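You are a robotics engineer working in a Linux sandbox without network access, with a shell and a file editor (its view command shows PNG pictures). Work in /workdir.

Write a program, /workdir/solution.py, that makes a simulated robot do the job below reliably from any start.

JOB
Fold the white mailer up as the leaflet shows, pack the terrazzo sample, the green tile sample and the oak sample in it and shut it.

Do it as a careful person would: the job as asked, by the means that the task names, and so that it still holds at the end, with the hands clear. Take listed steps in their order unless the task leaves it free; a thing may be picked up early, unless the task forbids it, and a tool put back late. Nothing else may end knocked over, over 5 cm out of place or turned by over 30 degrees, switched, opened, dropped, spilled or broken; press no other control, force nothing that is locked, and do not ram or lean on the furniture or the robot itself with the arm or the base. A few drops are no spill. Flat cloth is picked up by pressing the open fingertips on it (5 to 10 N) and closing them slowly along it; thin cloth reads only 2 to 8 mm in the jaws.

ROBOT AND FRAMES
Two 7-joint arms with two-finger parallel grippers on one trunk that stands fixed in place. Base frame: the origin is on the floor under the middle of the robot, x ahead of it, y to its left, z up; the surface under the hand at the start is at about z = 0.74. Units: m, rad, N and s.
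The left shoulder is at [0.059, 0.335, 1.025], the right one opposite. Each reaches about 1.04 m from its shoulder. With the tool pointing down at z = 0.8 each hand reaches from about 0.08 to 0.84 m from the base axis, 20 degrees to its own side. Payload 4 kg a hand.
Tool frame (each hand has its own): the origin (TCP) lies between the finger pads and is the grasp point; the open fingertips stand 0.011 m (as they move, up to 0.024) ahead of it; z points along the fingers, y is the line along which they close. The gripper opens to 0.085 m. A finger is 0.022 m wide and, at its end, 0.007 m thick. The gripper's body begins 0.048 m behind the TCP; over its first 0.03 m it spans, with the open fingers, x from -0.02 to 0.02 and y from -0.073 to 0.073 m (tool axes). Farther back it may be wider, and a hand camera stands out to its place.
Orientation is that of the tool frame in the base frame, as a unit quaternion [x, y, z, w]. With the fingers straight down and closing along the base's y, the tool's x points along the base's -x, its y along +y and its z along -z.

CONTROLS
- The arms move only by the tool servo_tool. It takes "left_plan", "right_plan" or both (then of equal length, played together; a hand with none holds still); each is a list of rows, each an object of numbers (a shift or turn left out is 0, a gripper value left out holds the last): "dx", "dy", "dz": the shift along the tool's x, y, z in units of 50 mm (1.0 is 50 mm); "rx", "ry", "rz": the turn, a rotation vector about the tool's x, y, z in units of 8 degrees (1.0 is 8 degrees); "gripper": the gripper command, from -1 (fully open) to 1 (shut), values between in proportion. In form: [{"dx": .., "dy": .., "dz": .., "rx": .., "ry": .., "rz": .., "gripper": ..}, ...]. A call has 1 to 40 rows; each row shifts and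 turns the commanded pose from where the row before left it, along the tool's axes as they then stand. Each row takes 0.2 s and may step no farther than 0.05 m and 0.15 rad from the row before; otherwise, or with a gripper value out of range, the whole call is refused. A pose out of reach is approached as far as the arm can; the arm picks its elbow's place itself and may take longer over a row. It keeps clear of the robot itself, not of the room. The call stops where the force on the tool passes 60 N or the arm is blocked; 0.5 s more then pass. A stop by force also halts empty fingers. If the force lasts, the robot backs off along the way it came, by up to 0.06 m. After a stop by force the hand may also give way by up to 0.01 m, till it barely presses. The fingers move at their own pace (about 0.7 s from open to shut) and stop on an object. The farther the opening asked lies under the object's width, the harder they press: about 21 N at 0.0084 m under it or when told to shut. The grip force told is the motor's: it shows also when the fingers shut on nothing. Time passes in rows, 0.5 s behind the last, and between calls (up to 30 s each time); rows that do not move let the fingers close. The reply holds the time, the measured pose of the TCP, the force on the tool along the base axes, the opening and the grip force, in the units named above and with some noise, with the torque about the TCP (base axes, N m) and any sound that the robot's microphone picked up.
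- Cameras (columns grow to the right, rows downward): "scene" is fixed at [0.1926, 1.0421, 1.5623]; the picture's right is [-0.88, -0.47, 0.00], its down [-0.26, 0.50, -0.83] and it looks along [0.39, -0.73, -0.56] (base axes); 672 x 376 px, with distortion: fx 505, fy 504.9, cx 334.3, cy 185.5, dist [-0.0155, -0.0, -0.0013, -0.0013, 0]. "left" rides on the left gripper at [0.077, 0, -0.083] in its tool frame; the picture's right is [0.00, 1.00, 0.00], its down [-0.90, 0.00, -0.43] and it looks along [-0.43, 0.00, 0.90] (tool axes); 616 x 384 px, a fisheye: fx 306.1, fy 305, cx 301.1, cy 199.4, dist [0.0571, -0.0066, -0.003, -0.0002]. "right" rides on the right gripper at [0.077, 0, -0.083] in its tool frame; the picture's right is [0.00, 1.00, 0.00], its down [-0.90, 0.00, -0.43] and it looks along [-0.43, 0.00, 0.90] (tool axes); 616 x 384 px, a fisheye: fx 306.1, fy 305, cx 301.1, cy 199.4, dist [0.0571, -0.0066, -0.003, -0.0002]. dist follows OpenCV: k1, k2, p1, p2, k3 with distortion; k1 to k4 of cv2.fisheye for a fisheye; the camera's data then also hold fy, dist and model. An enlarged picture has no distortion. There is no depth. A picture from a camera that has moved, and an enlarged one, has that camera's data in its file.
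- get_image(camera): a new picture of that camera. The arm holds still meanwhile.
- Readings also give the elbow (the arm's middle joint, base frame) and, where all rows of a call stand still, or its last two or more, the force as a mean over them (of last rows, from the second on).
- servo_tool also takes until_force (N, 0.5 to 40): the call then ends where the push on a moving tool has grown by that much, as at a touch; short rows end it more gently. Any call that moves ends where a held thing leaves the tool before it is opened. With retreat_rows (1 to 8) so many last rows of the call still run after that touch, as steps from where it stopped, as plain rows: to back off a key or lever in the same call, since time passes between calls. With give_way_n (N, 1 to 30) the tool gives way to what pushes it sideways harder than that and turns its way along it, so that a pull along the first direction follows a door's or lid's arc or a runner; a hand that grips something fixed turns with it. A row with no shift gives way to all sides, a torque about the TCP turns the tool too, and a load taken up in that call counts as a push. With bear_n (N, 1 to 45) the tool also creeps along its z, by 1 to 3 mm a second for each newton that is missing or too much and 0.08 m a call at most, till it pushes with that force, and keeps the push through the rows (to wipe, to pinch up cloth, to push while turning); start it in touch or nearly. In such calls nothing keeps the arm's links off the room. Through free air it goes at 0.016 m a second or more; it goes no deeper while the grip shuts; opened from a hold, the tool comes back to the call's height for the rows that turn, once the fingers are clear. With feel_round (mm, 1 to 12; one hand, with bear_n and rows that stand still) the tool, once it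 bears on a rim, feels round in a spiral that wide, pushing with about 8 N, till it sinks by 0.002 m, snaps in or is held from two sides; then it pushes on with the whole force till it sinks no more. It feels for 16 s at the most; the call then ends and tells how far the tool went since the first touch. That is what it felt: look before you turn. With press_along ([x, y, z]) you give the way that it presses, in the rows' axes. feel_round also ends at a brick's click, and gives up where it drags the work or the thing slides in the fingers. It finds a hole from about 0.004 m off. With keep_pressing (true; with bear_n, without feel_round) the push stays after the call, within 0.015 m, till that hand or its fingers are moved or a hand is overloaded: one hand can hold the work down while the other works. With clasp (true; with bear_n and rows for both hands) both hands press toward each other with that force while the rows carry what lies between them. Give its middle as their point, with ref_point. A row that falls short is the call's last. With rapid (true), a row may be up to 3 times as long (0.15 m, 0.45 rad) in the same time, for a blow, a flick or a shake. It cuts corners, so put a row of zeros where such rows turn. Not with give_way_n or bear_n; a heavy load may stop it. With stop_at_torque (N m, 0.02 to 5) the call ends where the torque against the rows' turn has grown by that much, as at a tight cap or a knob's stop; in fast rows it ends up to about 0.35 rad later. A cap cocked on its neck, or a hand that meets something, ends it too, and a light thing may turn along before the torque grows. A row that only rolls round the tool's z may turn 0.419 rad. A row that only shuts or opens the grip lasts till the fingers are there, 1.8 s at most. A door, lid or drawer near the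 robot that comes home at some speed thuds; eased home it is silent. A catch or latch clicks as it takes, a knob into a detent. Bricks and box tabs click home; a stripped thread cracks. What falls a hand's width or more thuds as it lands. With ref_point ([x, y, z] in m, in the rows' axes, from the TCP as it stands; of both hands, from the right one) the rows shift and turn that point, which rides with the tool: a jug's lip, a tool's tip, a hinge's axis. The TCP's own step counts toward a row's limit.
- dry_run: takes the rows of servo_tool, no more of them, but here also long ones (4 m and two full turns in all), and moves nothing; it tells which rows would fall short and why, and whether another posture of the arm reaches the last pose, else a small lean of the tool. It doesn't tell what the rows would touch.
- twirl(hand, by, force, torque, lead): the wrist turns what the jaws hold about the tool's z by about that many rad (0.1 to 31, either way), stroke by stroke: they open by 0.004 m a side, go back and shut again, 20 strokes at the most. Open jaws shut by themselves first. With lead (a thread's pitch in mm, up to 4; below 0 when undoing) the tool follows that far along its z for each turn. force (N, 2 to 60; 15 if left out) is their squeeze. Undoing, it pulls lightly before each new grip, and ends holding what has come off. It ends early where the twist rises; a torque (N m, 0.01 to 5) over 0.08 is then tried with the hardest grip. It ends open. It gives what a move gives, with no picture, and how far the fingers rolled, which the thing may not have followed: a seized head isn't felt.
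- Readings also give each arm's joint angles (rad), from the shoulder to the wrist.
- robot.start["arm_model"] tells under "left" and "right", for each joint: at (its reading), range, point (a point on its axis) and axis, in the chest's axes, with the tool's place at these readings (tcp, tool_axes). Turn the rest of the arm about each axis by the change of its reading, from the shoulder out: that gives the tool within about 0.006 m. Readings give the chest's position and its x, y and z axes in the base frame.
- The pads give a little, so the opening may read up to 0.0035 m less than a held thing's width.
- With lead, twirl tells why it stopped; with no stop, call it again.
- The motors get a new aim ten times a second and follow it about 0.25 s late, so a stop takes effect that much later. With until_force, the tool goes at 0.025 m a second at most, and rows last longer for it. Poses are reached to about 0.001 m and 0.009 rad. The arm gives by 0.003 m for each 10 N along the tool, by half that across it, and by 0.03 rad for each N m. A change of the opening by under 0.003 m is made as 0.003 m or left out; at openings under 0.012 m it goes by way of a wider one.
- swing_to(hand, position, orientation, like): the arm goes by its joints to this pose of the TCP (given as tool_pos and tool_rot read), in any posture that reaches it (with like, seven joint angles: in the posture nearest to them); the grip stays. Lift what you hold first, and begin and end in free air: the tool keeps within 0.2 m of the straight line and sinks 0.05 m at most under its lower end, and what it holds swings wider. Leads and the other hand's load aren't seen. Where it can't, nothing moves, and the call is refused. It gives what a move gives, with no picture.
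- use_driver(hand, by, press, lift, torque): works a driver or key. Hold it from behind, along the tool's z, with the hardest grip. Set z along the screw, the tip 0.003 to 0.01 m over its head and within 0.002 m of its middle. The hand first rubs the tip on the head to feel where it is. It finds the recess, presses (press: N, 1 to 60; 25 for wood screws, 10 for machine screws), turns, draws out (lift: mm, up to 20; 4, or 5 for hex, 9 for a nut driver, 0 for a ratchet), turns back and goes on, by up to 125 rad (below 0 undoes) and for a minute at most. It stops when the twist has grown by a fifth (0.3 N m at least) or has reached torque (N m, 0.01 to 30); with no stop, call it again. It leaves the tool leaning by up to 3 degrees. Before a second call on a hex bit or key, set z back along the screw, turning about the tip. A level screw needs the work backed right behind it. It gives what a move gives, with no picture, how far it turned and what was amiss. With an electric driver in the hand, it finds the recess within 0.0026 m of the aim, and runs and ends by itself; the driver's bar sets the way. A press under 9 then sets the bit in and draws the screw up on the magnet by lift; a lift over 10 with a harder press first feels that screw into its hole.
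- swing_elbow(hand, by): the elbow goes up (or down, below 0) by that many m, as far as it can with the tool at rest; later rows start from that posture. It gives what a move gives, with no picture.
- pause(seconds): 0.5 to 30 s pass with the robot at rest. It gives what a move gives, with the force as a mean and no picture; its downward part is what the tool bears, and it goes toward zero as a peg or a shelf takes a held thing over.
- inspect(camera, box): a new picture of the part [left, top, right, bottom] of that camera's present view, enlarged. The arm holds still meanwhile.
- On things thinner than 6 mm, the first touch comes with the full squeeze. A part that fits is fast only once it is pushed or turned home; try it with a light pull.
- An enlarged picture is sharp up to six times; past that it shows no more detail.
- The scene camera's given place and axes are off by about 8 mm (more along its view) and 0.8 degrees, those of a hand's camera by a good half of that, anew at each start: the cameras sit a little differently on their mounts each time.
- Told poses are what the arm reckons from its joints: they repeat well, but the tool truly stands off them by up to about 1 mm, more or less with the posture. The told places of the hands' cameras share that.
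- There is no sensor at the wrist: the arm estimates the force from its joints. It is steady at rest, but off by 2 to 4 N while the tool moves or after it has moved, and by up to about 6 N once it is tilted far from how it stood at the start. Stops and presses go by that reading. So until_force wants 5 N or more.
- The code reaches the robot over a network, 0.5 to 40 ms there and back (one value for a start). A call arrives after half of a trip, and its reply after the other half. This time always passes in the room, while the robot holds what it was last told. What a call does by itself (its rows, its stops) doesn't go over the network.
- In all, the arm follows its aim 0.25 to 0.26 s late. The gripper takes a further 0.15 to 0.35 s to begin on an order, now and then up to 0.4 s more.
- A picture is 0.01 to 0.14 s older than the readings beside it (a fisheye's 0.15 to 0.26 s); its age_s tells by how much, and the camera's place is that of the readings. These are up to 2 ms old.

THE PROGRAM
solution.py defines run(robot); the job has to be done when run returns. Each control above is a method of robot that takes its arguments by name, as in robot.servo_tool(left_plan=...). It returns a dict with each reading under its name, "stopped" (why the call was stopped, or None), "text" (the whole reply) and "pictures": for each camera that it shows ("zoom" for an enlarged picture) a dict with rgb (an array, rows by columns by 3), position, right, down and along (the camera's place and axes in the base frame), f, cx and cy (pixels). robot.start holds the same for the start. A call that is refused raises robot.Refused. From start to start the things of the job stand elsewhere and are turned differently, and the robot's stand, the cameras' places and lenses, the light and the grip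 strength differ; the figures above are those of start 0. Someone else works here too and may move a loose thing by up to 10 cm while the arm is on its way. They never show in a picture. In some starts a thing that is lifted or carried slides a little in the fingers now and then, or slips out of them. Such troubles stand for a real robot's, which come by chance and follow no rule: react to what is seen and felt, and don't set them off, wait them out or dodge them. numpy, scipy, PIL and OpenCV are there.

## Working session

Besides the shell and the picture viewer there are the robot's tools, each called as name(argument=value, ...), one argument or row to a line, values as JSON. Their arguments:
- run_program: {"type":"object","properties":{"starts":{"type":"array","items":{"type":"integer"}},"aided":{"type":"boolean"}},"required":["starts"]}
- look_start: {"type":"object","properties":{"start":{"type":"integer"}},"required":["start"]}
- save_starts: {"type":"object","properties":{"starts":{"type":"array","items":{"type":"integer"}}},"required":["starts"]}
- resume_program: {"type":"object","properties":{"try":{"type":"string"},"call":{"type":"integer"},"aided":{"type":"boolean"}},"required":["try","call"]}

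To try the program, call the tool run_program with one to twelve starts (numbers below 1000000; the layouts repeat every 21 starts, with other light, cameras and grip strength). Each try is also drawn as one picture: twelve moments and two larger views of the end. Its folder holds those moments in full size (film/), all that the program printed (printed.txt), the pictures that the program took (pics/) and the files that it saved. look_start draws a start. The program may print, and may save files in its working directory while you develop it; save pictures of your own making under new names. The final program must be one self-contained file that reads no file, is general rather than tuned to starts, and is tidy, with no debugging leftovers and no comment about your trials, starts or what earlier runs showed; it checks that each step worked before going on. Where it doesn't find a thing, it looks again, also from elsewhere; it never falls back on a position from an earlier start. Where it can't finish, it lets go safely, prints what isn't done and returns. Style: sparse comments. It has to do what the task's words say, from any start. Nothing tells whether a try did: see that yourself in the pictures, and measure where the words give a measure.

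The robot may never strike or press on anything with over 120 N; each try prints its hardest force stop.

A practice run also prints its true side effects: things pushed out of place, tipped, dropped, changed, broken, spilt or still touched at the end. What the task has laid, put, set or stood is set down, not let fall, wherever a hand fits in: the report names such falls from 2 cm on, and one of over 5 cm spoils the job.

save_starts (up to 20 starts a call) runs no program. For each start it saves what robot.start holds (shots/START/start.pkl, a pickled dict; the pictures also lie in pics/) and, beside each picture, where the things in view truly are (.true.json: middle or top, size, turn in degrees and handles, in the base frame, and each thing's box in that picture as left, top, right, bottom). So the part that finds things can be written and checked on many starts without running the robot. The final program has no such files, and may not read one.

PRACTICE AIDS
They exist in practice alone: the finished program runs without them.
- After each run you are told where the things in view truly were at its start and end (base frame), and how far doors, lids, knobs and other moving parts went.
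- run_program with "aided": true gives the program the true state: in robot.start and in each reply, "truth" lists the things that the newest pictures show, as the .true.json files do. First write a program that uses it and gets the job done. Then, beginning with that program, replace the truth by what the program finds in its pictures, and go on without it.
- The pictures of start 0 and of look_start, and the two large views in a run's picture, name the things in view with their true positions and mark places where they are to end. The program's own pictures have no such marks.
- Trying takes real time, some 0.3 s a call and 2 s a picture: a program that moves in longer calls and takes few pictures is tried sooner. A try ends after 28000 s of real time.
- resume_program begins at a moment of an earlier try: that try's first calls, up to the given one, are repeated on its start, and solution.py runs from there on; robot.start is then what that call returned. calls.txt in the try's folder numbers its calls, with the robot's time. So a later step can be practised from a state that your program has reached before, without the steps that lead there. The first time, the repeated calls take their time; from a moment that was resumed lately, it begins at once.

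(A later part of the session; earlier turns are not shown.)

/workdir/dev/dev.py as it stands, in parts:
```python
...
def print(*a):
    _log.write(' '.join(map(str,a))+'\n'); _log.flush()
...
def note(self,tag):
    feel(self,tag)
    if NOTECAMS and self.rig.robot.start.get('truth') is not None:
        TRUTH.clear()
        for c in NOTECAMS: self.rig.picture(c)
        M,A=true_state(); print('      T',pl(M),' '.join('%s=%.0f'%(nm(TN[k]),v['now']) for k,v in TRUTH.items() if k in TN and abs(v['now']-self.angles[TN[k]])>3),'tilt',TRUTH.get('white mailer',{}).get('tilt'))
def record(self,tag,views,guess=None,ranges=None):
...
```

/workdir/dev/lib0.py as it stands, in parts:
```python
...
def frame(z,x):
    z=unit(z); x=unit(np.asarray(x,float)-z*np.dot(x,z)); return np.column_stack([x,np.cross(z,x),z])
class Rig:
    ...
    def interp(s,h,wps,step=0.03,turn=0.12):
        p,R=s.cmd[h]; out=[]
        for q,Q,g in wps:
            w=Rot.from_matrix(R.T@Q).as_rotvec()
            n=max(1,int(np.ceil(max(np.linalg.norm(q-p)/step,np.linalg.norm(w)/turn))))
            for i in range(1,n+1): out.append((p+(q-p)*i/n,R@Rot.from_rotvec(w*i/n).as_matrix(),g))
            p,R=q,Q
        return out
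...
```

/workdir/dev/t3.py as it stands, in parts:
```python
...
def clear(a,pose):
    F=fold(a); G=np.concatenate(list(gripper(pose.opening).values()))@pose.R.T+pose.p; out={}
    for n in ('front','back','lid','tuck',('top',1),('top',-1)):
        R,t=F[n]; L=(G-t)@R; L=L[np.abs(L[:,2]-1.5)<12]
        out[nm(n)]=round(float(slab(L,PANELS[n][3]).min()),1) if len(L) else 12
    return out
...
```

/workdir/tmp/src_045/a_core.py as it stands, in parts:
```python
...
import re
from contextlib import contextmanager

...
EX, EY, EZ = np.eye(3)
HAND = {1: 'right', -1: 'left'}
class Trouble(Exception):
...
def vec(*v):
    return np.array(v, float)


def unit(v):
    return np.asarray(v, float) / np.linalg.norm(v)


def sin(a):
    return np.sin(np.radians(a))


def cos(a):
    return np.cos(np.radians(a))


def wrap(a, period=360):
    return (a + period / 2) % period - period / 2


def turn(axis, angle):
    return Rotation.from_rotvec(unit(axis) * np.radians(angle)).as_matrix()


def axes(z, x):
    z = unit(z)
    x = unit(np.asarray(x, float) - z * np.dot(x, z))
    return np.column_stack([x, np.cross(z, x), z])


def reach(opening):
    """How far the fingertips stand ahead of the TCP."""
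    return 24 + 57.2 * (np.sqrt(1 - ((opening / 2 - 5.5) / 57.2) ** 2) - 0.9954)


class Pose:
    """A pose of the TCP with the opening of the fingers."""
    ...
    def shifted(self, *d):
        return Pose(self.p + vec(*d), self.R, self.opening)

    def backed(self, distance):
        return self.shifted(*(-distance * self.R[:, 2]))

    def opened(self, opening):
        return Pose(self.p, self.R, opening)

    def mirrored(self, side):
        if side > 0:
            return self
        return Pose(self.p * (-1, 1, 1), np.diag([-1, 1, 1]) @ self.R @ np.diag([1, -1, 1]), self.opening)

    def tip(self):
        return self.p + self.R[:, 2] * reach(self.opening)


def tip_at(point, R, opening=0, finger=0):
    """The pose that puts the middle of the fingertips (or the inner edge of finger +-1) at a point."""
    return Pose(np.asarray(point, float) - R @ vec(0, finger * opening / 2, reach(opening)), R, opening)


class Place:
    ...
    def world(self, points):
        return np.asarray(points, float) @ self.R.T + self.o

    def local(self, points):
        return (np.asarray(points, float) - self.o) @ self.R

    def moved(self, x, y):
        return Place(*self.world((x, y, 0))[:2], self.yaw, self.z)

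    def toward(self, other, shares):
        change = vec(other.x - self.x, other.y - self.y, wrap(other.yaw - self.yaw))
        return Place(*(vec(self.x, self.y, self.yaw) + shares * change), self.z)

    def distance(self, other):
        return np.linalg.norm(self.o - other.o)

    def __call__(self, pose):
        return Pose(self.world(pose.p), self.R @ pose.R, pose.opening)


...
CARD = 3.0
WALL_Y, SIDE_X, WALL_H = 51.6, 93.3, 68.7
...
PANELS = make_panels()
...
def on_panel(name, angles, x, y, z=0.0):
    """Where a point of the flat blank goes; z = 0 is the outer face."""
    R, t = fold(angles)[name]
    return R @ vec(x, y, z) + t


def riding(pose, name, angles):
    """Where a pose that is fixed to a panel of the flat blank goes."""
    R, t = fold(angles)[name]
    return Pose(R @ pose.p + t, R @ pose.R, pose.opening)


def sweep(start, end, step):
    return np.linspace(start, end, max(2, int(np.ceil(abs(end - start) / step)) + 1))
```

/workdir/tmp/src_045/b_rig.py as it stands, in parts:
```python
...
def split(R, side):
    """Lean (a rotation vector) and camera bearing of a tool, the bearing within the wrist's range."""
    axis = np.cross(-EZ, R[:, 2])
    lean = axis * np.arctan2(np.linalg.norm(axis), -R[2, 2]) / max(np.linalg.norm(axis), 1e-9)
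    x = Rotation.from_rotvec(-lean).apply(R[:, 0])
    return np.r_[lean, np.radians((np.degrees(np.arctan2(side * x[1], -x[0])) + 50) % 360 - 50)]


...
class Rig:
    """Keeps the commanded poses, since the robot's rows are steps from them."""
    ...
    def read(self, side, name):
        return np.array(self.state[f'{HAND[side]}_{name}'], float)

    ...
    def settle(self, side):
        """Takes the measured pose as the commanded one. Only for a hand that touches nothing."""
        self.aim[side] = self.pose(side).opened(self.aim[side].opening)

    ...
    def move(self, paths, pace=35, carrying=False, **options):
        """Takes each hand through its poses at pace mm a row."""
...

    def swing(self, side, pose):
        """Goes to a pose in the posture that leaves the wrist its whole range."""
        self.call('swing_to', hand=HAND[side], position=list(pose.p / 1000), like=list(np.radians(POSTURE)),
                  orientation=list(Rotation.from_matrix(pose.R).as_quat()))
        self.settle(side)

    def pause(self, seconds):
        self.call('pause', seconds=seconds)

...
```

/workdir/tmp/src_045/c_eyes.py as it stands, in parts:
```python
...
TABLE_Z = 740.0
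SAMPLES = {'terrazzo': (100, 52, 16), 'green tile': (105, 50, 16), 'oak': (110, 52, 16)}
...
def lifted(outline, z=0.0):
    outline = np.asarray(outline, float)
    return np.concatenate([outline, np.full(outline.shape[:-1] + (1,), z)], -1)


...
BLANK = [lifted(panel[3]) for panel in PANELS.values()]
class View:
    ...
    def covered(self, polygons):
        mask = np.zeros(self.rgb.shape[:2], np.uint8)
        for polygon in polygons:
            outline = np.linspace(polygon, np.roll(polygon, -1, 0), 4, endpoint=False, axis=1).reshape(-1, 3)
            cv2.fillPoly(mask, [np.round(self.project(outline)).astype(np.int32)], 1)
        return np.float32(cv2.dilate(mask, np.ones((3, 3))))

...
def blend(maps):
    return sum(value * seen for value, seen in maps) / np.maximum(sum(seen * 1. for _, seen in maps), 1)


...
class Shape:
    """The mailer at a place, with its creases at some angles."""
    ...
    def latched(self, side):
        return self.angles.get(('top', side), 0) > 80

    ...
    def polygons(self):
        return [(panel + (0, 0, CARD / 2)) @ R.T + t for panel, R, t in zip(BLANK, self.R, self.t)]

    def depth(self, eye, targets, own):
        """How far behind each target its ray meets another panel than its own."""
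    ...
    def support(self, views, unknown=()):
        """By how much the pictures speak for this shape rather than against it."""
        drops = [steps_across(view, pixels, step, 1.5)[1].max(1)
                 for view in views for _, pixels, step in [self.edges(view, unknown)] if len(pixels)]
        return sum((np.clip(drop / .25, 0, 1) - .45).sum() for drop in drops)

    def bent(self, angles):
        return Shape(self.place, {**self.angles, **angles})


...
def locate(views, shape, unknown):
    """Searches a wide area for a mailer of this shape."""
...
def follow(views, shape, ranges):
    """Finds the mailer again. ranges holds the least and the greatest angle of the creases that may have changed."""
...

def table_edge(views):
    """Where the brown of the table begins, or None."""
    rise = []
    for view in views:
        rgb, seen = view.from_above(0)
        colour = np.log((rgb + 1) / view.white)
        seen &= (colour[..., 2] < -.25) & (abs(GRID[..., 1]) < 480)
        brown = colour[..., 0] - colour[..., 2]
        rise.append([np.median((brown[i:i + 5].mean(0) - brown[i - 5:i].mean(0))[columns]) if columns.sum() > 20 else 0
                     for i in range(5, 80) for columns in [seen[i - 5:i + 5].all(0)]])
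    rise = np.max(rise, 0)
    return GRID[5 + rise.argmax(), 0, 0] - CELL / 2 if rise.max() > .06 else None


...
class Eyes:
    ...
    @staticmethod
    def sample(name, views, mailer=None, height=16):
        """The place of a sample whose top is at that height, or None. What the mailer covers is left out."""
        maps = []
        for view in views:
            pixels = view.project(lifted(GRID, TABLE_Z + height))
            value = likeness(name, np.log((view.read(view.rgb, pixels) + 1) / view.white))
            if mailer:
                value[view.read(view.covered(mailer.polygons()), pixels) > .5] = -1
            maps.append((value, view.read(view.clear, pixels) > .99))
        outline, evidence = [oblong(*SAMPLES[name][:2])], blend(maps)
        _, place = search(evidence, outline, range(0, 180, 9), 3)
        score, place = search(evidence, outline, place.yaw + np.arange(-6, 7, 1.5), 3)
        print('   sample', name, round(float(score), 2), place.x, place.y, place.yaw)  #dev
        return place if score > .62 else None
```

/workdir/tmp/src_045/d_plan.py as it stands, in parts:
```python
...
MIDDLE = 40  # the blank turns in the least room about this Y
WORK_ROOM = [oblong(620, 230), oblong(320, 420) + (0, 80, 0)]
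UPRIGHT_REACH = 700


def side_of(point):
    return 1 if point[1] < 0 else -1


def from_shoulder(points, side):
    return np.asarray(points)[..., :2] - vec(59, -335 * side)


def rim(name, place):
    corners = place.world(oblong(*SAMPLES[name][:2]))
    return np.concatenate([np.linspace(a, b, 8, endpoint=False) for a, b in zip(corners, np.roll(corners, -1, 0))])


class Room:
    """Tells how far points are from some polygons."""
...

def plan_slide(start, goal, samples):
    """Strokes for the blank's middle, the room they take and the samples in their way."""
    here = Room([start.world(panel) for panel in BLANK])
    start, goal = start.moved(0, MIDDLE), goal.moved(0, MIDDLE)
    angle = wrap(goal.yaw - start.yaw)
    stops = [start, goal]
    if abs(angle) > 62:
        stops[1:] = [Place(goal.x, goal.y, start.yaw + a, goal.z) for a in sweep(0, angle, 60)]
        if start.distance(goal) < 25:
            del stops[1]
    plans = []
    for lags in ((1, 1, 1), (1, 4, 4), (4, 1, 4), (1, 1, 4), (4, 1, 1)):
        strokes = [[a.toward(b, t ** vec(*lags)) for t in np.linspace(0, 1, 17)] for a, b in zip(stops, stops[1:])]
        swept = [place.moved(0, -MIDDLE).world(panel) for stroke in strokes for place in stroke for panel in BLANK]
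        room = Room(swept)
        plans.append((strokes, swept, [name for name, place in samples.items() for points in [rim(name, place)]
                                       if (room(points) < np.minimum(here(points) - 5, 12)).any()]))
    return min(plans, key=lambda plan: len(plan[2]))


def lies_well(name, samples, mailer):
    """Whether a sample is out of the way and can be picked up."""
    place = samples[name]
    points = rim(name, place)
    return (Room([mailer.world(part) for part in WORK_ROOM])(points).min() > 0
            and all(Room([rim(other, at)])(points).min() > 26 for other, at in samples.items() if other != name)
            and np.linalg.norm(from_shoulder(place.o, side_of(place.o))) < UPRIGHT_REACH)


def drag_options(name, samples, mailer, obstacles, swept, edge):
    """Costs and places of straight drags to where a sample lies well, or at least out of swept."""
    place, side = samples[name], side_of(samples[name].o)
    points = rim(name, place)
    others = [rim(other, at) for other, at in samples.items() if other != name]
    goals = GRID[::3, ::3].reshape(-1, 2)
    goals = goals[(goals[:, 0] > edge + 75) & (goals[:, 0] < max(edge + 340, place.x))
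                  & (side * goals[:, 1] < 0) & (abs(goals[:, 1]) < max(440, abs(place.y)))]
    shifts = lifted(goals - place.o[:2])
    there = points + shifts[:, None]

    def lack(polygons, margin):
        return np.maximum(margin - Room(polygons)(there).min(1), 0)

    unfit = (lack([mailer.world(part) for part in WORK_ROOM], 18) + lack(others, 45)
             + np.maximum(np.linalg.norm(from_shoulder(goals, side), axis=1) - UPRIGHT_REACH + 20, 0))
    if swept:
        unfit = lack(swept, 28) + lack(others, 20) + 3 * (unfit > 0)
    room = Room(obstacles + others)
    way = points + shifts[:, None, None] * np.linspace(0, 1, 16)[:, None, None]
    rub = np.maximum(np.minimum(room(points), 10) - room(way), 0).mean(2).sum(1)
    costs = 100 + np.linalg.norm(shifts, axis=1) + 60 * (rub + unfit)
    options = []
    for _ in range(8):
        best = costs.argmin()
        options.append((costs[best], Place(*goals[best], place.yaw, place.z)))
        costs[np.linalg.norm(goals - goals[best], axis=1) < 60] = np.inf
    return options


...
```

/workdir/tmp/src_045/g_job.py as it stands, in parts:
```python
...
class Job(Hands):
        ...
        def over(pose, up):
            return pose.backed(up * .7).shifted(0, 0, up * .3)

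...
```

```bash
cd /workdir && python3 - <<'P'
import re
def sub(f,a,b,n=1):
    s=open(f).read(); assert s.count(a)>=1,(f,a); open(f,'w').write(s.replace(a,b) if n==0 else s.replace(a,b,n))
sub('src/a_core.py','from contextlib import contextmanager','from contextlib import contextmanager, suppress')
sub('src/a_core.py','''    def __call__(self, pose):
        return Pose(self.world''','''    def near(self, other, distance, angle, period=360):
        return self.distance(other) < distance and abs(wrap(self.yaw - other.yaw, period)) < angle

    def __call__(self, pose):
        return Pose(self.world''')
sub('src/b_rig.py','''    def swing(self, side, pose):''','''    def approach(self, goals, slack=4, **options):
        """Goes gently to the poses. A touch ends the move, and is a trouble if it comes more than slack too soon."""
        try:
            self.move({side: [pose] for side, pose in goals.items()}, pace=5, until_force=12, **options)
        except Trouble:
            if any(np.linalg.norm(self.pose(side).p - pose.p) > slack for side, pose in goals.items()):
                raise

    def holds(self, side, least):
        """Whether something keeps the fingers that much farther apart than they were told to be."""
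        return self.pose(side).opening > self.aim[side].opening + least

    def swing(self, side, pose):''')
sub('src/c_eyes.py','''    return sum(value * seen for value, seen in maps) / np.maximum(sum(seen * 1. for _, seen in maps), 1)''',
'''    return sum(value * weight for value, weight in maps) / np.maximum(sum(weight * 1. for _, weight in maps), .01)''')
sub('src/c_eyes.py','''    def sample(name, views, mailer=None, height=16):
        """The place of a sample whose top is at that height, or None. What the mailer covers is left out."""''',
'''    def sample(name, views, mailer, height=16, least=.62):
        """The place of a sample whose top is at that height, or None. What the mailer covers is left out."""''')
sub('src/c_eyes.py','''            if mailer:
                value[view.read(view.covered(mailer.polygons()), pixels) > .5] = -1
            maps.append((value, view.read(view.clear, pixels) > .99))''','''            covered = view.read(view.covered(mailer.polygons()), pixels) > .5
            maps.append((np.where(covered, -1, value), np.where(covered, .1, 1) * (view.read(view.clear, pixels) > .99)))''')
sub('src/c_eyes.py','return place if score > .62 else None','return place if score > least else None')
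sub('src/c_eyes.py','''def table_edge(views):''','''def find(views, guess, ranges):
    near = follow(views, guess, ranges)
    if near[1] > .55:
        return near
    far = follow(views, locate(views, guess, ranges), ranges)
    print('   find', near[1], near[0].support(views), far[1], far[0].support(views), far[0].place.distance(guess.place))  #dev
    return max(near, far, key=lambda found: found[0].support(views))


def table_edge(views):''')

# planning
sub('src/d_plan.py','''def plan_slide(start, goal, samples):
    """Strokes for the blank's middle, the room they take and the samples in their way."""
    here = Room([start.world(panel) for panel in BLANK])
    start, goal = start.moved(0, MIDDLE), goal.moved(0, MIDDLE)''','''def plan_slide(mailer, goal, samples):
    """Strokes that slide the mailer to the goal, the room they take and the samples in their way."""
    here, outline = Room(mailer.polygons()), [mailer.place.local(panel) for panel in mailer.polygons()]
    start, goal = mailer.place.moved(0, MIDDLE), goal.moved(0, MIDDLE)''')
sub('src/d_plan.py','''        strokes = [[a.toward(b, t ** vec(*lags)) for t in np.linspace(0, 1, 17)] for a, b in zip(stops, stops[1:])]
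        swept = [place.moved(0, -MIDDLE).world(panel) for stroke in strokes for place in stroke for panel in BLANK]''',
'''        strokes = [[a.toward(b, t ** vec(*lags)).moved(0, -MIDDLE) for t in np.linspace(0, 1, 17)]
                   for a, b in zip(stops, stops[1:])]
        swept = [place.world(panel) for stroke in strokes for place in stroke for panel in outline]''')
s=open('src/d_plan.py').read()
a=s.index('def lies_well'); b=s.index('def drag_options')
s=s[:a]+'''def clearance(pose, mailer):
    """How close an upright hand comes to the mailer on its way down to a pose."""
    hull = pose.p + HULL @ pose.R.T
    gaps = np.linalg.norm(hull[:, None, :2] - mailer.points[:, :2], axis=2)
    return gaps[mailer.points[:, 2] > hull[:, None, 2] - 10].min(initial=60)


def grip_on(name, place, mailer):
    """The hand's pose on the top of a sample, clear of the mailer and with its camera clear of its forearm."""
    def merit(pose):
        bearing = np.degrees(split(pose.R, side_of(place.o))[3])
        return clearance(pose, mailer) - 1000 * (not -40 < bearing < 300) - 20 * (not 5 < bearing < 290) - bearing / 50

    return max((place(tip_at((0, 0, 6), axes(-EZ, end * EX), SAMPLES[name][1])) for end in (1, -1)), key=merit)


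def lies_well(name, samples, mailer):
    """Whether a sample is out of the way of the folding and can be picked up."""
    place = samples[name]
    points = rim(name, place)
    if all(map(mailer.latched, HAND)):
        free = clearance(grip_on(name, place, mailer), mailer) > 12
    else:
        free = Room([mailer.place.world(part) for part in WORK_ROOM])(points).min() > 0
    return (free and all(Room([rim(other, at)])(points).min() > 26 for other, at in samples.items() if other != name)
            and np.linalg.norm(from_shoulder(place.o, side_of(place.o))) < UPRIGHT_REACH)


'''+s[b:]
s=s.replace('''UPRIGHT_REACH = 700
''','''UPRIGHT_REACH = 700
HULL = np.array([(x, y, z) for xs, ys, z in (((-11, 11), (-54, -40, 40, 54), 16), ((-20, 20), range(-72, 73, 18), -48),
                                             (range(-56, 101, 17), (-17, 0, 17), -86), ((40, 60, 80), (-45, 45), -135))
                 for x in xs for y in ys])
''')
open('src/d_plan.py','w').write(s)
P
cat > src/e_moves.py <<'P'

# ---------------------------------------------------------------- hands and eyes on the mailer

GIVE, SPLAY = 0.58, 0.14  # mm per N of push: the arm gives along it, and would slide away from its shoulder


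def lowest(pose):
    return min((pose.p + pose.R @ vec(x, y, reach(pose.opening)))[2]
               for x in (-11, 11) for y in (-pose.opening / 2 - 5, pose.opening / 2 + 5))


def resting(x, y, R, opening, height=CARD):
    """The pose in which the fingertips just touch a level face."""
    pose = tip_at((x, y, height), R, opening)
    return pose.shifted(0, 0, height - lowest(pose))


def pressing(pose, side, force):
    """The aim (base frame) that makes a resting hand push straight down."""
    return pose.shifted(*(-force * (GIVE * EZ + SPLAY * lifted(unit(from_shoulder(pose.p, side))))))


def hooked(edge, outward, R, opening, finger, depth):
    """The pose in which a finger's inner face lies behind a panel's edge and overlaps it by depth."""
    steep = finger * R[:, 1] @ outward > 0
    return tip_at(edge + depth * (R[:, 2] if steep else -outward), R, opening, finger)


HOME = tip_at((200, -40, 210), axes(-EZ, -EY), 85)
LOOKS = [tip_at((230, 10, 240), axes((-sin(40), 0, -cos(40)), -EY), 85),
         tip_at((130, -30, 235), axes((-.25, .14, -1), -EY), 85)]
ON_FLAP = resting(200, 0, axes((-.2, 0, -1), -EY), 0)
ON_BASE = resting(25, -8, axes((-.05, .05, -1), -EY), 0)
ON_WALL = resting(87.5, -15, axes((-.3, 0, -1), -EY), 0, 72.3)
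BACKSTOP = tip_at((40, 64, 45), axes((0, -sin(20), -cos(20)), EY))


class Bench:
    """M is the mailer's place and angles are those of its creases, as last seen.

    changed holds the least, the likely and the greatest angle of each crease that was worked since then.
    Poses on the mailer are given for the right hand, in the mailer's frame.
    """

    def __init__(self, robot):
        self.rig = Rig(robot)
        self.eyes = Eyes(self.rig)
        self.M, self.angles, self.changed = None, dict.fromkeys(list(PANELS)[1:], 0), {}

    def shape(self):
        return Shape(self.M, self.angles)

    def placed(self, side, pose):
        return self.M(pose.mirrored(side))

    def go(self, side, *poses, **options):
        self.rig.go(side, *[self.placed(side, pose) for pose in poses], **options)

    def both(self, *poses, **options):
        self.rig.move({side: [self.placed(side, pose) for pose in poses] for side in HAND}, **options)

    def views_from(self, place, *poses, sides=HAND):
        views = []
        for pose in poses:
            self.rig.move({side: [place(pose.mirrored(side))] for side in sides})
            views += self.eyes.views(sides)
        return views

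    def look(self, sides=HAND):
        """Finds the mailer's place and angles anew, and brings the hands home."""
        ranges = {name: (angle - 12, angle + 12) for name in ('front', 'back') for angle in [self.angles[name]]
                  if angle > 30 and not self.shape().latched(1)}
        ranges.update({name: (low, high) for name, (low, _, high) in self.changed.items()})
        guess = self.shape().bent({name: likely for name, (_, likely, _) in self.changed.items()})
        views = []
        for shift in (0, 0, 0), (50, -20, 100):
            views += self.views_from(self.M, *[pose.shifted(*shift) for pose in LOOKS], sides=sides)
            shape, match = find(views, guess, ranges)
            if match > .2:
                self.M, self.angles, self.changed = shape.place, shape.angles, {}
                self.record('look %.2f' % match, views, guess=guess, ranges=ranges)  #dev
                self.rig.move({side: [self.placed(side, HOME)] for side in sides})
                return
        self.record('lost %.2f' % match, views, guess=guess, ranges=ranges)  #dev
        raise Trouble('the mailer was not found')

    def confirm(self, views):
        """Checks that the mailer is still where it was seen."""
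        seen, match = find(views, self.shape(), {})
        self.record('confirm %.2f %.0f %.1f' % (match, seen.support(views), seen.place.distance(self.M)), views)  #dev
        if match > .3 and not seen.place.near(self.M, 12, 6):
            raise Trouble('the mailer has moved')

    def withdraw(self):
        """Lets go of whatever the hands hold or touch, and lifts them clear."""
        ways = {}
        for side in HAND:
            self.rig.settle(side)
            free = self.rig.pose(side)
            free = free.opened(min(free.opening + 25, 85))
            back = free.backed(70)
            ways[side] = [free] * 5, [back], [back.shifted(0, 0, max(TABLE_Z + 250 - back.tip()[2], 0))]
        for leg in range(3):
            for side in HAND:
                with suppress(Trouble):
                    self.rig.go(side, *ways[side][leg], pace=15)

    def press(self, side, pose, force, above=130):
        self.go(side, pose.shifted(0, 0, above))
        self.rig.approach({side: self.placed(side, pose.shifted(0, 0, min(above, 5)))})
        self.rig.go(side, pressing(self.placed(side, pose), side, force), pace=5)

    def release(self, side, pose):
        self.go(side, pose.shifted(0, 0, 4), pace=6)
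        self.go(side, pose.shifted(0, 0, 130), HOME)

    @contextmanager
    def holding(self, side, pose, force):
        self.press(side, pose, force)
        self.confirm(self.eyes.views([-side]))
        yield
        self.release(side, pose)

    @contextmanager
    def backing(self):
        """The left hand stands behind the box."""
        way = [HOME, BACKSTOP.shifted(170, 30, 110), BACKSTOP.shifted(30, 30, 40), BACKSTOP.shifted(0, 12, 0)]
        self.go(-1, *way)
        self.go(-1, BACKSTOP, pace=4)
        yield
        self.go(-1, *way[::-1])

    def pinch(self, *sides):
        self.rig.move({side: [self.rig.aim[side].opened(0)] * 6 for side in sides})
        if not all(self.rig.holds(side, CARD / 2) for side in sides):
            raise Trouble('the fingers missed the card')
P
cat > src/f_steps.py <<'P'


# ---------------------------------------------------------------- folding

EARS = {-1: 'front ear', 1: 'back ear'}
LATCHED = {'outer': 90, 'top': 92, 'inner': 88, 'front ear': 90, 'back ear': 90}


class Folder(Bench):
    """The folds. Card springs back, so each is taken well past its angle and held there for a while."""

    def raise_front(self, failures):
        R, start = axes((-.3, sin(25), -cos(25)), -EX), max(self.angles['front'] - 5, 0)

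        def at(a, out=0):
            outward = vec(0, -cos(a), sin(a))
            return hooked(on_panel('front', {'front': a}, 55, -120.3) + out * outward, outward, R, 40, -1, 12)

        with self.holding(-1, resting(20, 30, axes((-.2, 0, -1), EY), 0), 30):
            self.go(1, at(start, 8).shifted(0, 0, 100))
            self.rig.approach({1: self.M(at(start, 8))})
            self.changed = {'front': (0, 85, 110), **{('front ear', side): (-40, -15, 20) for side in HAND}}
            self.go(1, *[at(a, -4) for a in sweep(start, max(start, 30), 10)], pace=5)
            self.go(1, *[at(a) for a in sweep(max(start, 40), 152, 7)], pace=8)
            self.note('front')  #dev
            self.rig.pause(8 + 6 * failures)
            self.go(1, *[at(a) for a in sweep(145, 75, 10)], at(72).shifted(0, 0, 70), HOME, pace=20)

    def lift_back(self, preload):
        """Starts the back wall's fold by friction on the slanted edge of a wing."""
        n, start = unit((20.5, 59.5, 0)), max(self.angles['back'] - 3, 0)
        R = axes(-EZ * cos(6) - n * sin(6), np.cross(n, EZ))

        def at(a, out):
            edge = on_panel('back', {'back': a}, *(vec(105, 205.1, 0) + out * n)[:2])
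            return tip_at(edge, R, 85, np.sign(R[:, 1] @ n))

        self.go(1, at(start, 7).shifted(-60, -60, 70), at(start, 7).shifted(0, 0, 25), at(start, 7).shifted(0, 0, 6))
        self.changed = {'back': (0, 45, 75)}
        self.go(1, at(start, 7), at(start, -preload), pace=3)
        self.go(1, *[at(a, np.interp(a, [36, 65], [-preload, -2])) for a in sweep(start + 3, 108, 3)], pace=10)
        self.note('108')  #dev
        self.rig.pause(3)
        self.go(1, *[at(a, -2) for a in sweep(100, 40, 10)], at(36, 25), at(36, 25).shifted(30, 0, 80))

    @staticmethod
    def behind_wing(a, out=0):
        R, outward = axes((-.25, -.15, -1), EX), vec(0, cos(a), sin(a))
        edge = on_panel('back', {'back': a}, np.interp(a, [105, 135], [103, 94]), 210) + out * outward
        return hooked(edge, outward, R, 85, np.sign(R[1, 1]), np.interp(a, [40, 105, 145], [25, 16, 56]))

    def raise_back(self, failures):
        on_base, at = resting(20, -23, axes((0, .2, -1), -EY), 0), self.behind_wing
        self.press(-1, on_base, 35)
        self.confirm(self.eyes.views([1]))
        for preload in 3, 4, 5:
            if self.angles['back'] < 22:
                self.lift_back(preload + failures)
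                self.look([1])
        if self.angles['back'] < 22:
            raise Trouble('the back wall did not lift')
        # The holding hand stays just over the card, or the lid's weight would tip the blank over.
        self.go(-1, on_base.shifted(0, 0, 3), pace=5)
        self.press(-1, ON_FLAP, 40, 3)
        start = self.angles['back'] - 10
        self.go(1, at(start, 20).shifted(20, -60, 110), at(start, 20).shifted(0, 0, 50), at(start, 14))
        self.changed = {'back': (0, 80, 110)}
        self.go(1, *[at(a) for a in sweep(start, 150, 5)], pace=15)
        self.note('back')  #dev
        self.rig.pause(8 + 6 * failures)
        self.go(1, *[at(a) for a in sweep(145, 65, 8)], at(62).shifted(100, 0, 0), HOME, pace=25)
        self.release(-1, ON_FLAP)

    def open_ears(self, side):
        return [end for end, ear in EARS.items() if self.angles[ear, side] < 72]

    def fold_ears(self, side, failures):
        """The push is low, or it would tip the wall inward and jam the ear on the base."""
        R = axes((-sin(52), 0, -cos(52)), -EY)
        with self.holding(-side, ON_FLAP, 40):
            for end in self.open_ears(side):
                start, *way = (tip_at((x, end * y, 11.5), R) for x, y in (
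                    (128, 90), (128, 66), (124, 48), (112, 33), (97, 24), (80, 21), (66, 22.5)))
                self.go(side, start.shifted(55, 0, 45), start.shifted(10, 0, 8), start)
                self.changed[EARS[end], side] = -30, 87, 120
                self.go(side, *way, pace=6)
                self.note('ear')  #dev
                self.rig.pause(8 + 6 * failures)
                self.go(side, way[-2], way[-3].shifted(10, 0, 0), way[-3].shifted(70, 0, 45), pace=12)
            self.go(side, HOME)

    def curl_side(self, side, preload):
        """Bends the inner wall up by friction on its edge, so that a finger fits under it."""
        def at(a, out):
            lean = np.interp(a, [15, 60], [4, 25])
            R = axes((-sin(lean), 0, -cos(lean)), -EY)
            return tip_at((169.1 + (67.4 + out) * cos(a), -25, (67.4 + out) * sin(a) - .7), R, 60, np.sign(R[0, 1]))

        start = max(self.angles['inner', side] - 6, 0)
        self.go(side, at(start, 9).shifted(0, 0, 60), at(start, 9).shifted(0, 0, 6))
        self.changed = {('inner', side): (0, 30, 70)}
        self.go(side, at(start, 9), at(start, -preload), pace=3)
        self.note('preload')  #dev
        self.go(side, *[at(a, np.interp(a, [20, 50], [-preload, -4])) for a in [2, 4, 7, *sweep(11, 68, 4)] if a > start],
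                pace=10)
        self.note('curled')  #dev
        self.rig.pause(2)
        self.go(side, *[at(a, -3) for a in sweep(62, 34, 7)], at(30, 25), at(30, 25).shifted(0, 0, 80))

    def curled(self, side):
        return on_panel(('inner', side), self.angles, side * 236.5, 0)[2] > 22

    def hook_side(self, side):
        R = axes((-sin(42), 0, -cos(42)), -EY)
        outer, top, inner = (self.angles[part, side] for part in ('outer', 'top', 'inner'))

        def at(a, out=0):
            angles = {('outer', 1): a, ('top', 1): top, ('inner', 1): inner}
            outward = vec(cos(a + top + inner), 0, sin(a + top + inner))
            edge = on_panel(('inner', 1), angles, 236.5 + out, -20)
            return hooked(edge, outward, R, 48, np.sign(R[0, 1]), np.interp(a - outer, [0, 20], [16, 24]))

        self.go(side, at(outer, 25).shifted(0, 0, 50), at(outer, 25).shifted(0, 0, -9), at(outer, 3))
        self.changed = {('outer', side): (0, 40, 80), ('inner', side): (0, 30, 70)}
        self.note('hook')  #dev
        self.go(side, *[at(a, -2 * (a < 32)) for a in sweep(outer, 96, 4)], pace=10)
        self.note('side')  #dev
        self.rig.pause(3)
        self.go(side, *[at(a) for a in sweep(90, 35, 10)], at(28, 45), at(28, 45).shifted(20, 0, 60), HOME)

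    def raise_side(self, side, failures):
        with self.holding(-side, ON_BASE, 25):
            for preload in 5, 6, 7:
                if not self.curled(side):
                    self.curl_side(side, preload)
                    self.look([side])
            if self.curled(side):
                self.hook_side(side)

    def straighten_walls(self, more):
        before, at = tip_at((30, -90, 50), axes((0, .3, -1), -EY)), self.behind_wing
        self.go(1, before.shifted(0, 0, 60), before)
        self.go(1, before.shifted(0, 28 + more, 0), pace=5)
        self.go(1, before, before.shifted(0, 0, 100))
        self.go(1, at(60, 30).shifted(0, -100, 80), at(60, 30).shifted(0, 0, 50), at(60, 30), at(60))
        self.go(1, *[at(a) for a in sweep(65, 98 + more, 5)], pace=15)
        self.go(1, *[at(a) for a in sweep(95, 75, 5)], at(72, 40), HOME, pace=20)

    def roll_side(self, side):
        """Rolls the inner wall over the ears and tells whether its tab clicked into the base."""
        R = axes((0, sin(24), -cos(24)), -EY)

        def at(x, z, opening=60):
            return tip_at((x, 18, z), R, opening, -np.sign(R[0, 1]))

        def astride(z, opening, x=90):
            return tip_at((x, 18, z), R, opening)

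        clicks = self.rig.clicks
        self.go(side, at(235, 190), at(235, 64))
        self.go(side, at(200, 59), at(160, 82), at(125, 102), at(100, 112), at(75, 112), at(55, 99), at(46, 82), pace=12)
        self.go(side, at(44, 66, 55), at(47, 52, 52), at(52, 40, 46), pace=6)
        self.go(side, *[astride(np.interp(w, [12, 43], [26, 39]), w, 96 - w / 2) for w in sweep(43, 12.5, 3.2)], pace=3)
        # The palm pushes the tab into its slot, while the fingers keep the two walls together.
        for opening in 0, 12.5, 0, 12.5, 0:
            self.go(side, astride(17, self.rig.aim[side].opening), *[astride(17, opening)] * 6, pace=4)
            for force in (22,) if opening else (36, 44, 50):
                if self.rig.clicks == clicks:
                    with suppress(Trouble):
                        self.rig.go(side, pressing(self.placed(side, astride(12, opening)), side, force), pace=3)
                    self.note('F%d' % force)  #dev
            if self.rig.clicks > clicks:
                break
        self.rig.pause(3)
        self.go(side, astride(14, 0), *[astride(14, 40)] * 4, pace=5)
        self.go(side, astride(150, 40).shifted(0, -30, 0), HOME)
        return self.rig.clicks > clicks

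    def latch_side(self, side, failures):
        first = not self.shape().latched(-side)
        with self.holding(-side, *((ON_FLAP, 30) if first else (ON_WALL, 15))):
            if first:
                self.straighten_walls(3 * failures)
                self.note('straight')  #dev
            self.changed = {('outer', side): (20, 70, 95), ('top', side): (0, 40, 70), ('inner', side): (0, 70, 120)}
            if self.roll_side(side):
                self.angles.update({(part, side): angle for part, angle in LATCHED.items()}, front=89, back=89)
                self.changed = {}

    def bend_by_tuck(self, point, R, lid, tuck, dwell):
        """Takes the tuck flap from its side, turns it and the lid to these angles and lets them spring back."""
        def at(angles, opening):
            angles = {**self.angles, 'lid': angles[0], 'tuck': angles[1]}
            return riding(tip_at((*point, CARD / 2), R, opening), 'tuck', angles)

        start, end = vec(self.angles['lid'], self.angles['tuck']), vec(lid, tuck)
        rest = np.where(abs(end - start) > 12, .62 * (end - 12 * np.sign(end)), start)
        self.go(1, at(start, 60).backed(70), at(start, 60))
        self.pinch(1)
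        self.go(1, *[at(angles, 0) for angles in np.linspace(start, end, 20)], pace=10)
        self.note('bent')  #dev
        self.rig.pause(dwell)
        self.go(1, *[at(angles, 0) for angles in np.linspace(end, rest, 10)], pace=10)
        self.go(1, *[at(rest, 30)] * 4, at(rest, 30).backed(70), HOME)

    def lay_lid_back(self, failures):
        with self.holding(-1, ON_WALL, 15):
            self.changed = {'lid': (-45, -20, 15)}
            self.bend_by_tuck((52, 250), axes((-cos(20), -sin(20), 0), EY), -45 - 5 * failures, 0, 4)

    def wings_in(self):
        return self.angles['lid'] > 15 and all(self.angles['wing', side] > 70 for side in HAND)

    def fold_wings(self, failures):
        """Folds both wings in and carries the lid forward by them, till the side walls hold them."""
        def at(lid, wing, opening=0, out=0):
            pose = tip_at((117 + out, 183 + out / 5, CARD / 2), axes((-sin(8), -cos(8), 0), -EX), opening)
            return riding(pose, ('wing', 1), {'back': self.angles['back'], 'lid': lid, ('wing', 1): wing})

        def each(path, **options):
            self.rig.move({side: [self.placed(side, pose) for pose in path(self.angles['wing', side])]
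                           for side in HAND}, **options)

        lid, low = self.angles['lid'], 46 + 2 * failures
        each(lambda wing: [at(lid, wing, 40, 75 * cos(wing)).backed(70 * sin(wing)), at(lid, wing, 40)], pace=20)
        self.changed = {'lid': (-30, 25, 70), ('wing', 1): (0, 84, 110), ('wing', -1): (0, 84, 110)}
        self.pinch(*HAND)
        each(lambda wing: [at(lid * (1 - t), wing + (94 - wing) * t) for t in np.linspace(0, 1, 17)], pace=10)
        self.note('wings')  #dev
        self.both(*[at(a, np.interp(a, [20, 40], [94, 91])) for a in sweep(0, low, 3)], pace=10)
        self.note('lowered')  #dev
        self.rig.pause(8 + 6 * failures)
        self.both(*[at(a, 91) for a in sweep(low, 38, 3)], *[at(38, 90, 16)] * 4)
        self.both(at(38, 90, 16).backed(40), pace=10)
        self.both(at(38, 90, 16).backed(40).shifted(60, 0, 50), HOME)

    @staticmethod
    def on_corner(lid, tuck, clear=0):
        """One finger lies on the tuck flap, the other is clear of the lid by that many degrees."""
        angles = {'back': 90, 'lid': lid, 'tuck': tuck}
        p = on_panel('tuck', angles, 15, 260)
        q = min((on_panel('lid', angles, 15, y) for y in range(130, 220)), key=lambda q: abs(np.linalg.norm(q - p) - 46))
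        R = turn(EX, clear) @ axes(np.cross(q - p, EX), -EX)
        return tip_at(p, R, 46, -np.sign(R[1, 1]))

    @staticmethod
    def on_lid(a, lean=0, opening=70, out=92):
        R = axes((0, sin(lean), -cos(lean)), -EX)
        return tip_at(on_panel('lid', {'back': 90, 'lid': a}, 15, 120.3 + out), R, opening, np.sign(R[1, 1]))

    def feed_tuck(self, bend):
        """Squeezes the tuck flap toward the lid and lowers both till it is behind the front wall."""
        at, lid, tuck = self.on_corner, self.angles['back'] + self.angles['lid'] - 90, self.angles['tuck']
        self.go(1, at(lid, tuck, 12).backed(70), at(lid, tuck, 12).backed(10))
        self.go(1, *[at(lid + (46 - lid) * t, tuck + (bend - tuck) * t, 12 - 12 * t ** 3) for t in np.linspace(0, 1, 16)],
                pace=4)
        self.note('squeezed')  #dev
        self.go(1, *[at(a, bend) for a in sweep(46, 61, 3)], pace=4)
        self.note('entered')  #dev
        lean = np.degrees(np.arcsin(at(61, bend).R[1, 2]))
        self.go(1, *[self.on_lid(61, lean * (1 - t), 46 + 24 * t) for t in np.linspace(0, 1, 8)], pace=4)
        self.note('opened')  #dev

    def shut_lid(self, failures):
        if not self.wings_in():
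            self.fold_wings(failures)
            self.look()
        with self.backing():
            if self.angles['tuck'] < 38:
                self.changed = {'lid': (-20, 25, 70), 'tuck': (0, 49, 90)}
                self.bend_by_tuck((56, 258), axes(-EX, -EY), self.angles['lid'], 92, 8)
                self.look([1])
            if self.angles['tuck'] < 30:
                raise Trouble('the tuck flap did not stay bent')
            self.changed = {'lid': (0, 91, 100)}
            if self.angles['lid'] < 62:
                self.feed_tuck(126 + 4 * failures)
            else:
                self.go(1, self.on_lid(61).shifted(0, 0, 60))
            self.angles['tuck'] = 89
            self.go(1, *[self.on_lid(a) for a in sweep(61, 94 + failures, 3)], pace=4)
            self.note('pressed')  #dev
            self.rig.pause(10)
            self.go(1, self.on_lid(90).shifted(0, 0, 30), pace=5)
            self.go(1, HOME)
P
cat > tmp/u.py <<'P'
import sys; sys.path.insert(0,'dev')
from chk import *
for b in (110,118,126,130,134):
    last=Folder.on_corner(61,b); f=np.sign(last.R[1,1])
    print(b,np.linalg.norm((last.tip() + f * 23 * last.R[:, 1] - vec(0, WALL_Y, 70.2))[1:]),np.degrees(np.arcsin(last.R[1,2])),last.tip())
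P
mv src/g_job.py tmp/g_old.py; python3 tmp/u.py
```

```text
110 63.79447054047737 29.86712199929725 [ 15.  -23.5  90.9]
118 55.7067212289215 25.50890343062217 [ 15.  -17.1  88.6]
126 47.56702172744981 20.255054229698136 [ 15.  -10.7  86.8]
130 43.534622211485775 17.265290089506497 [15.  -7.6 86. ]
134 39.57416690835612 14.036332712330852 [15.  -4.5 85.2]
```

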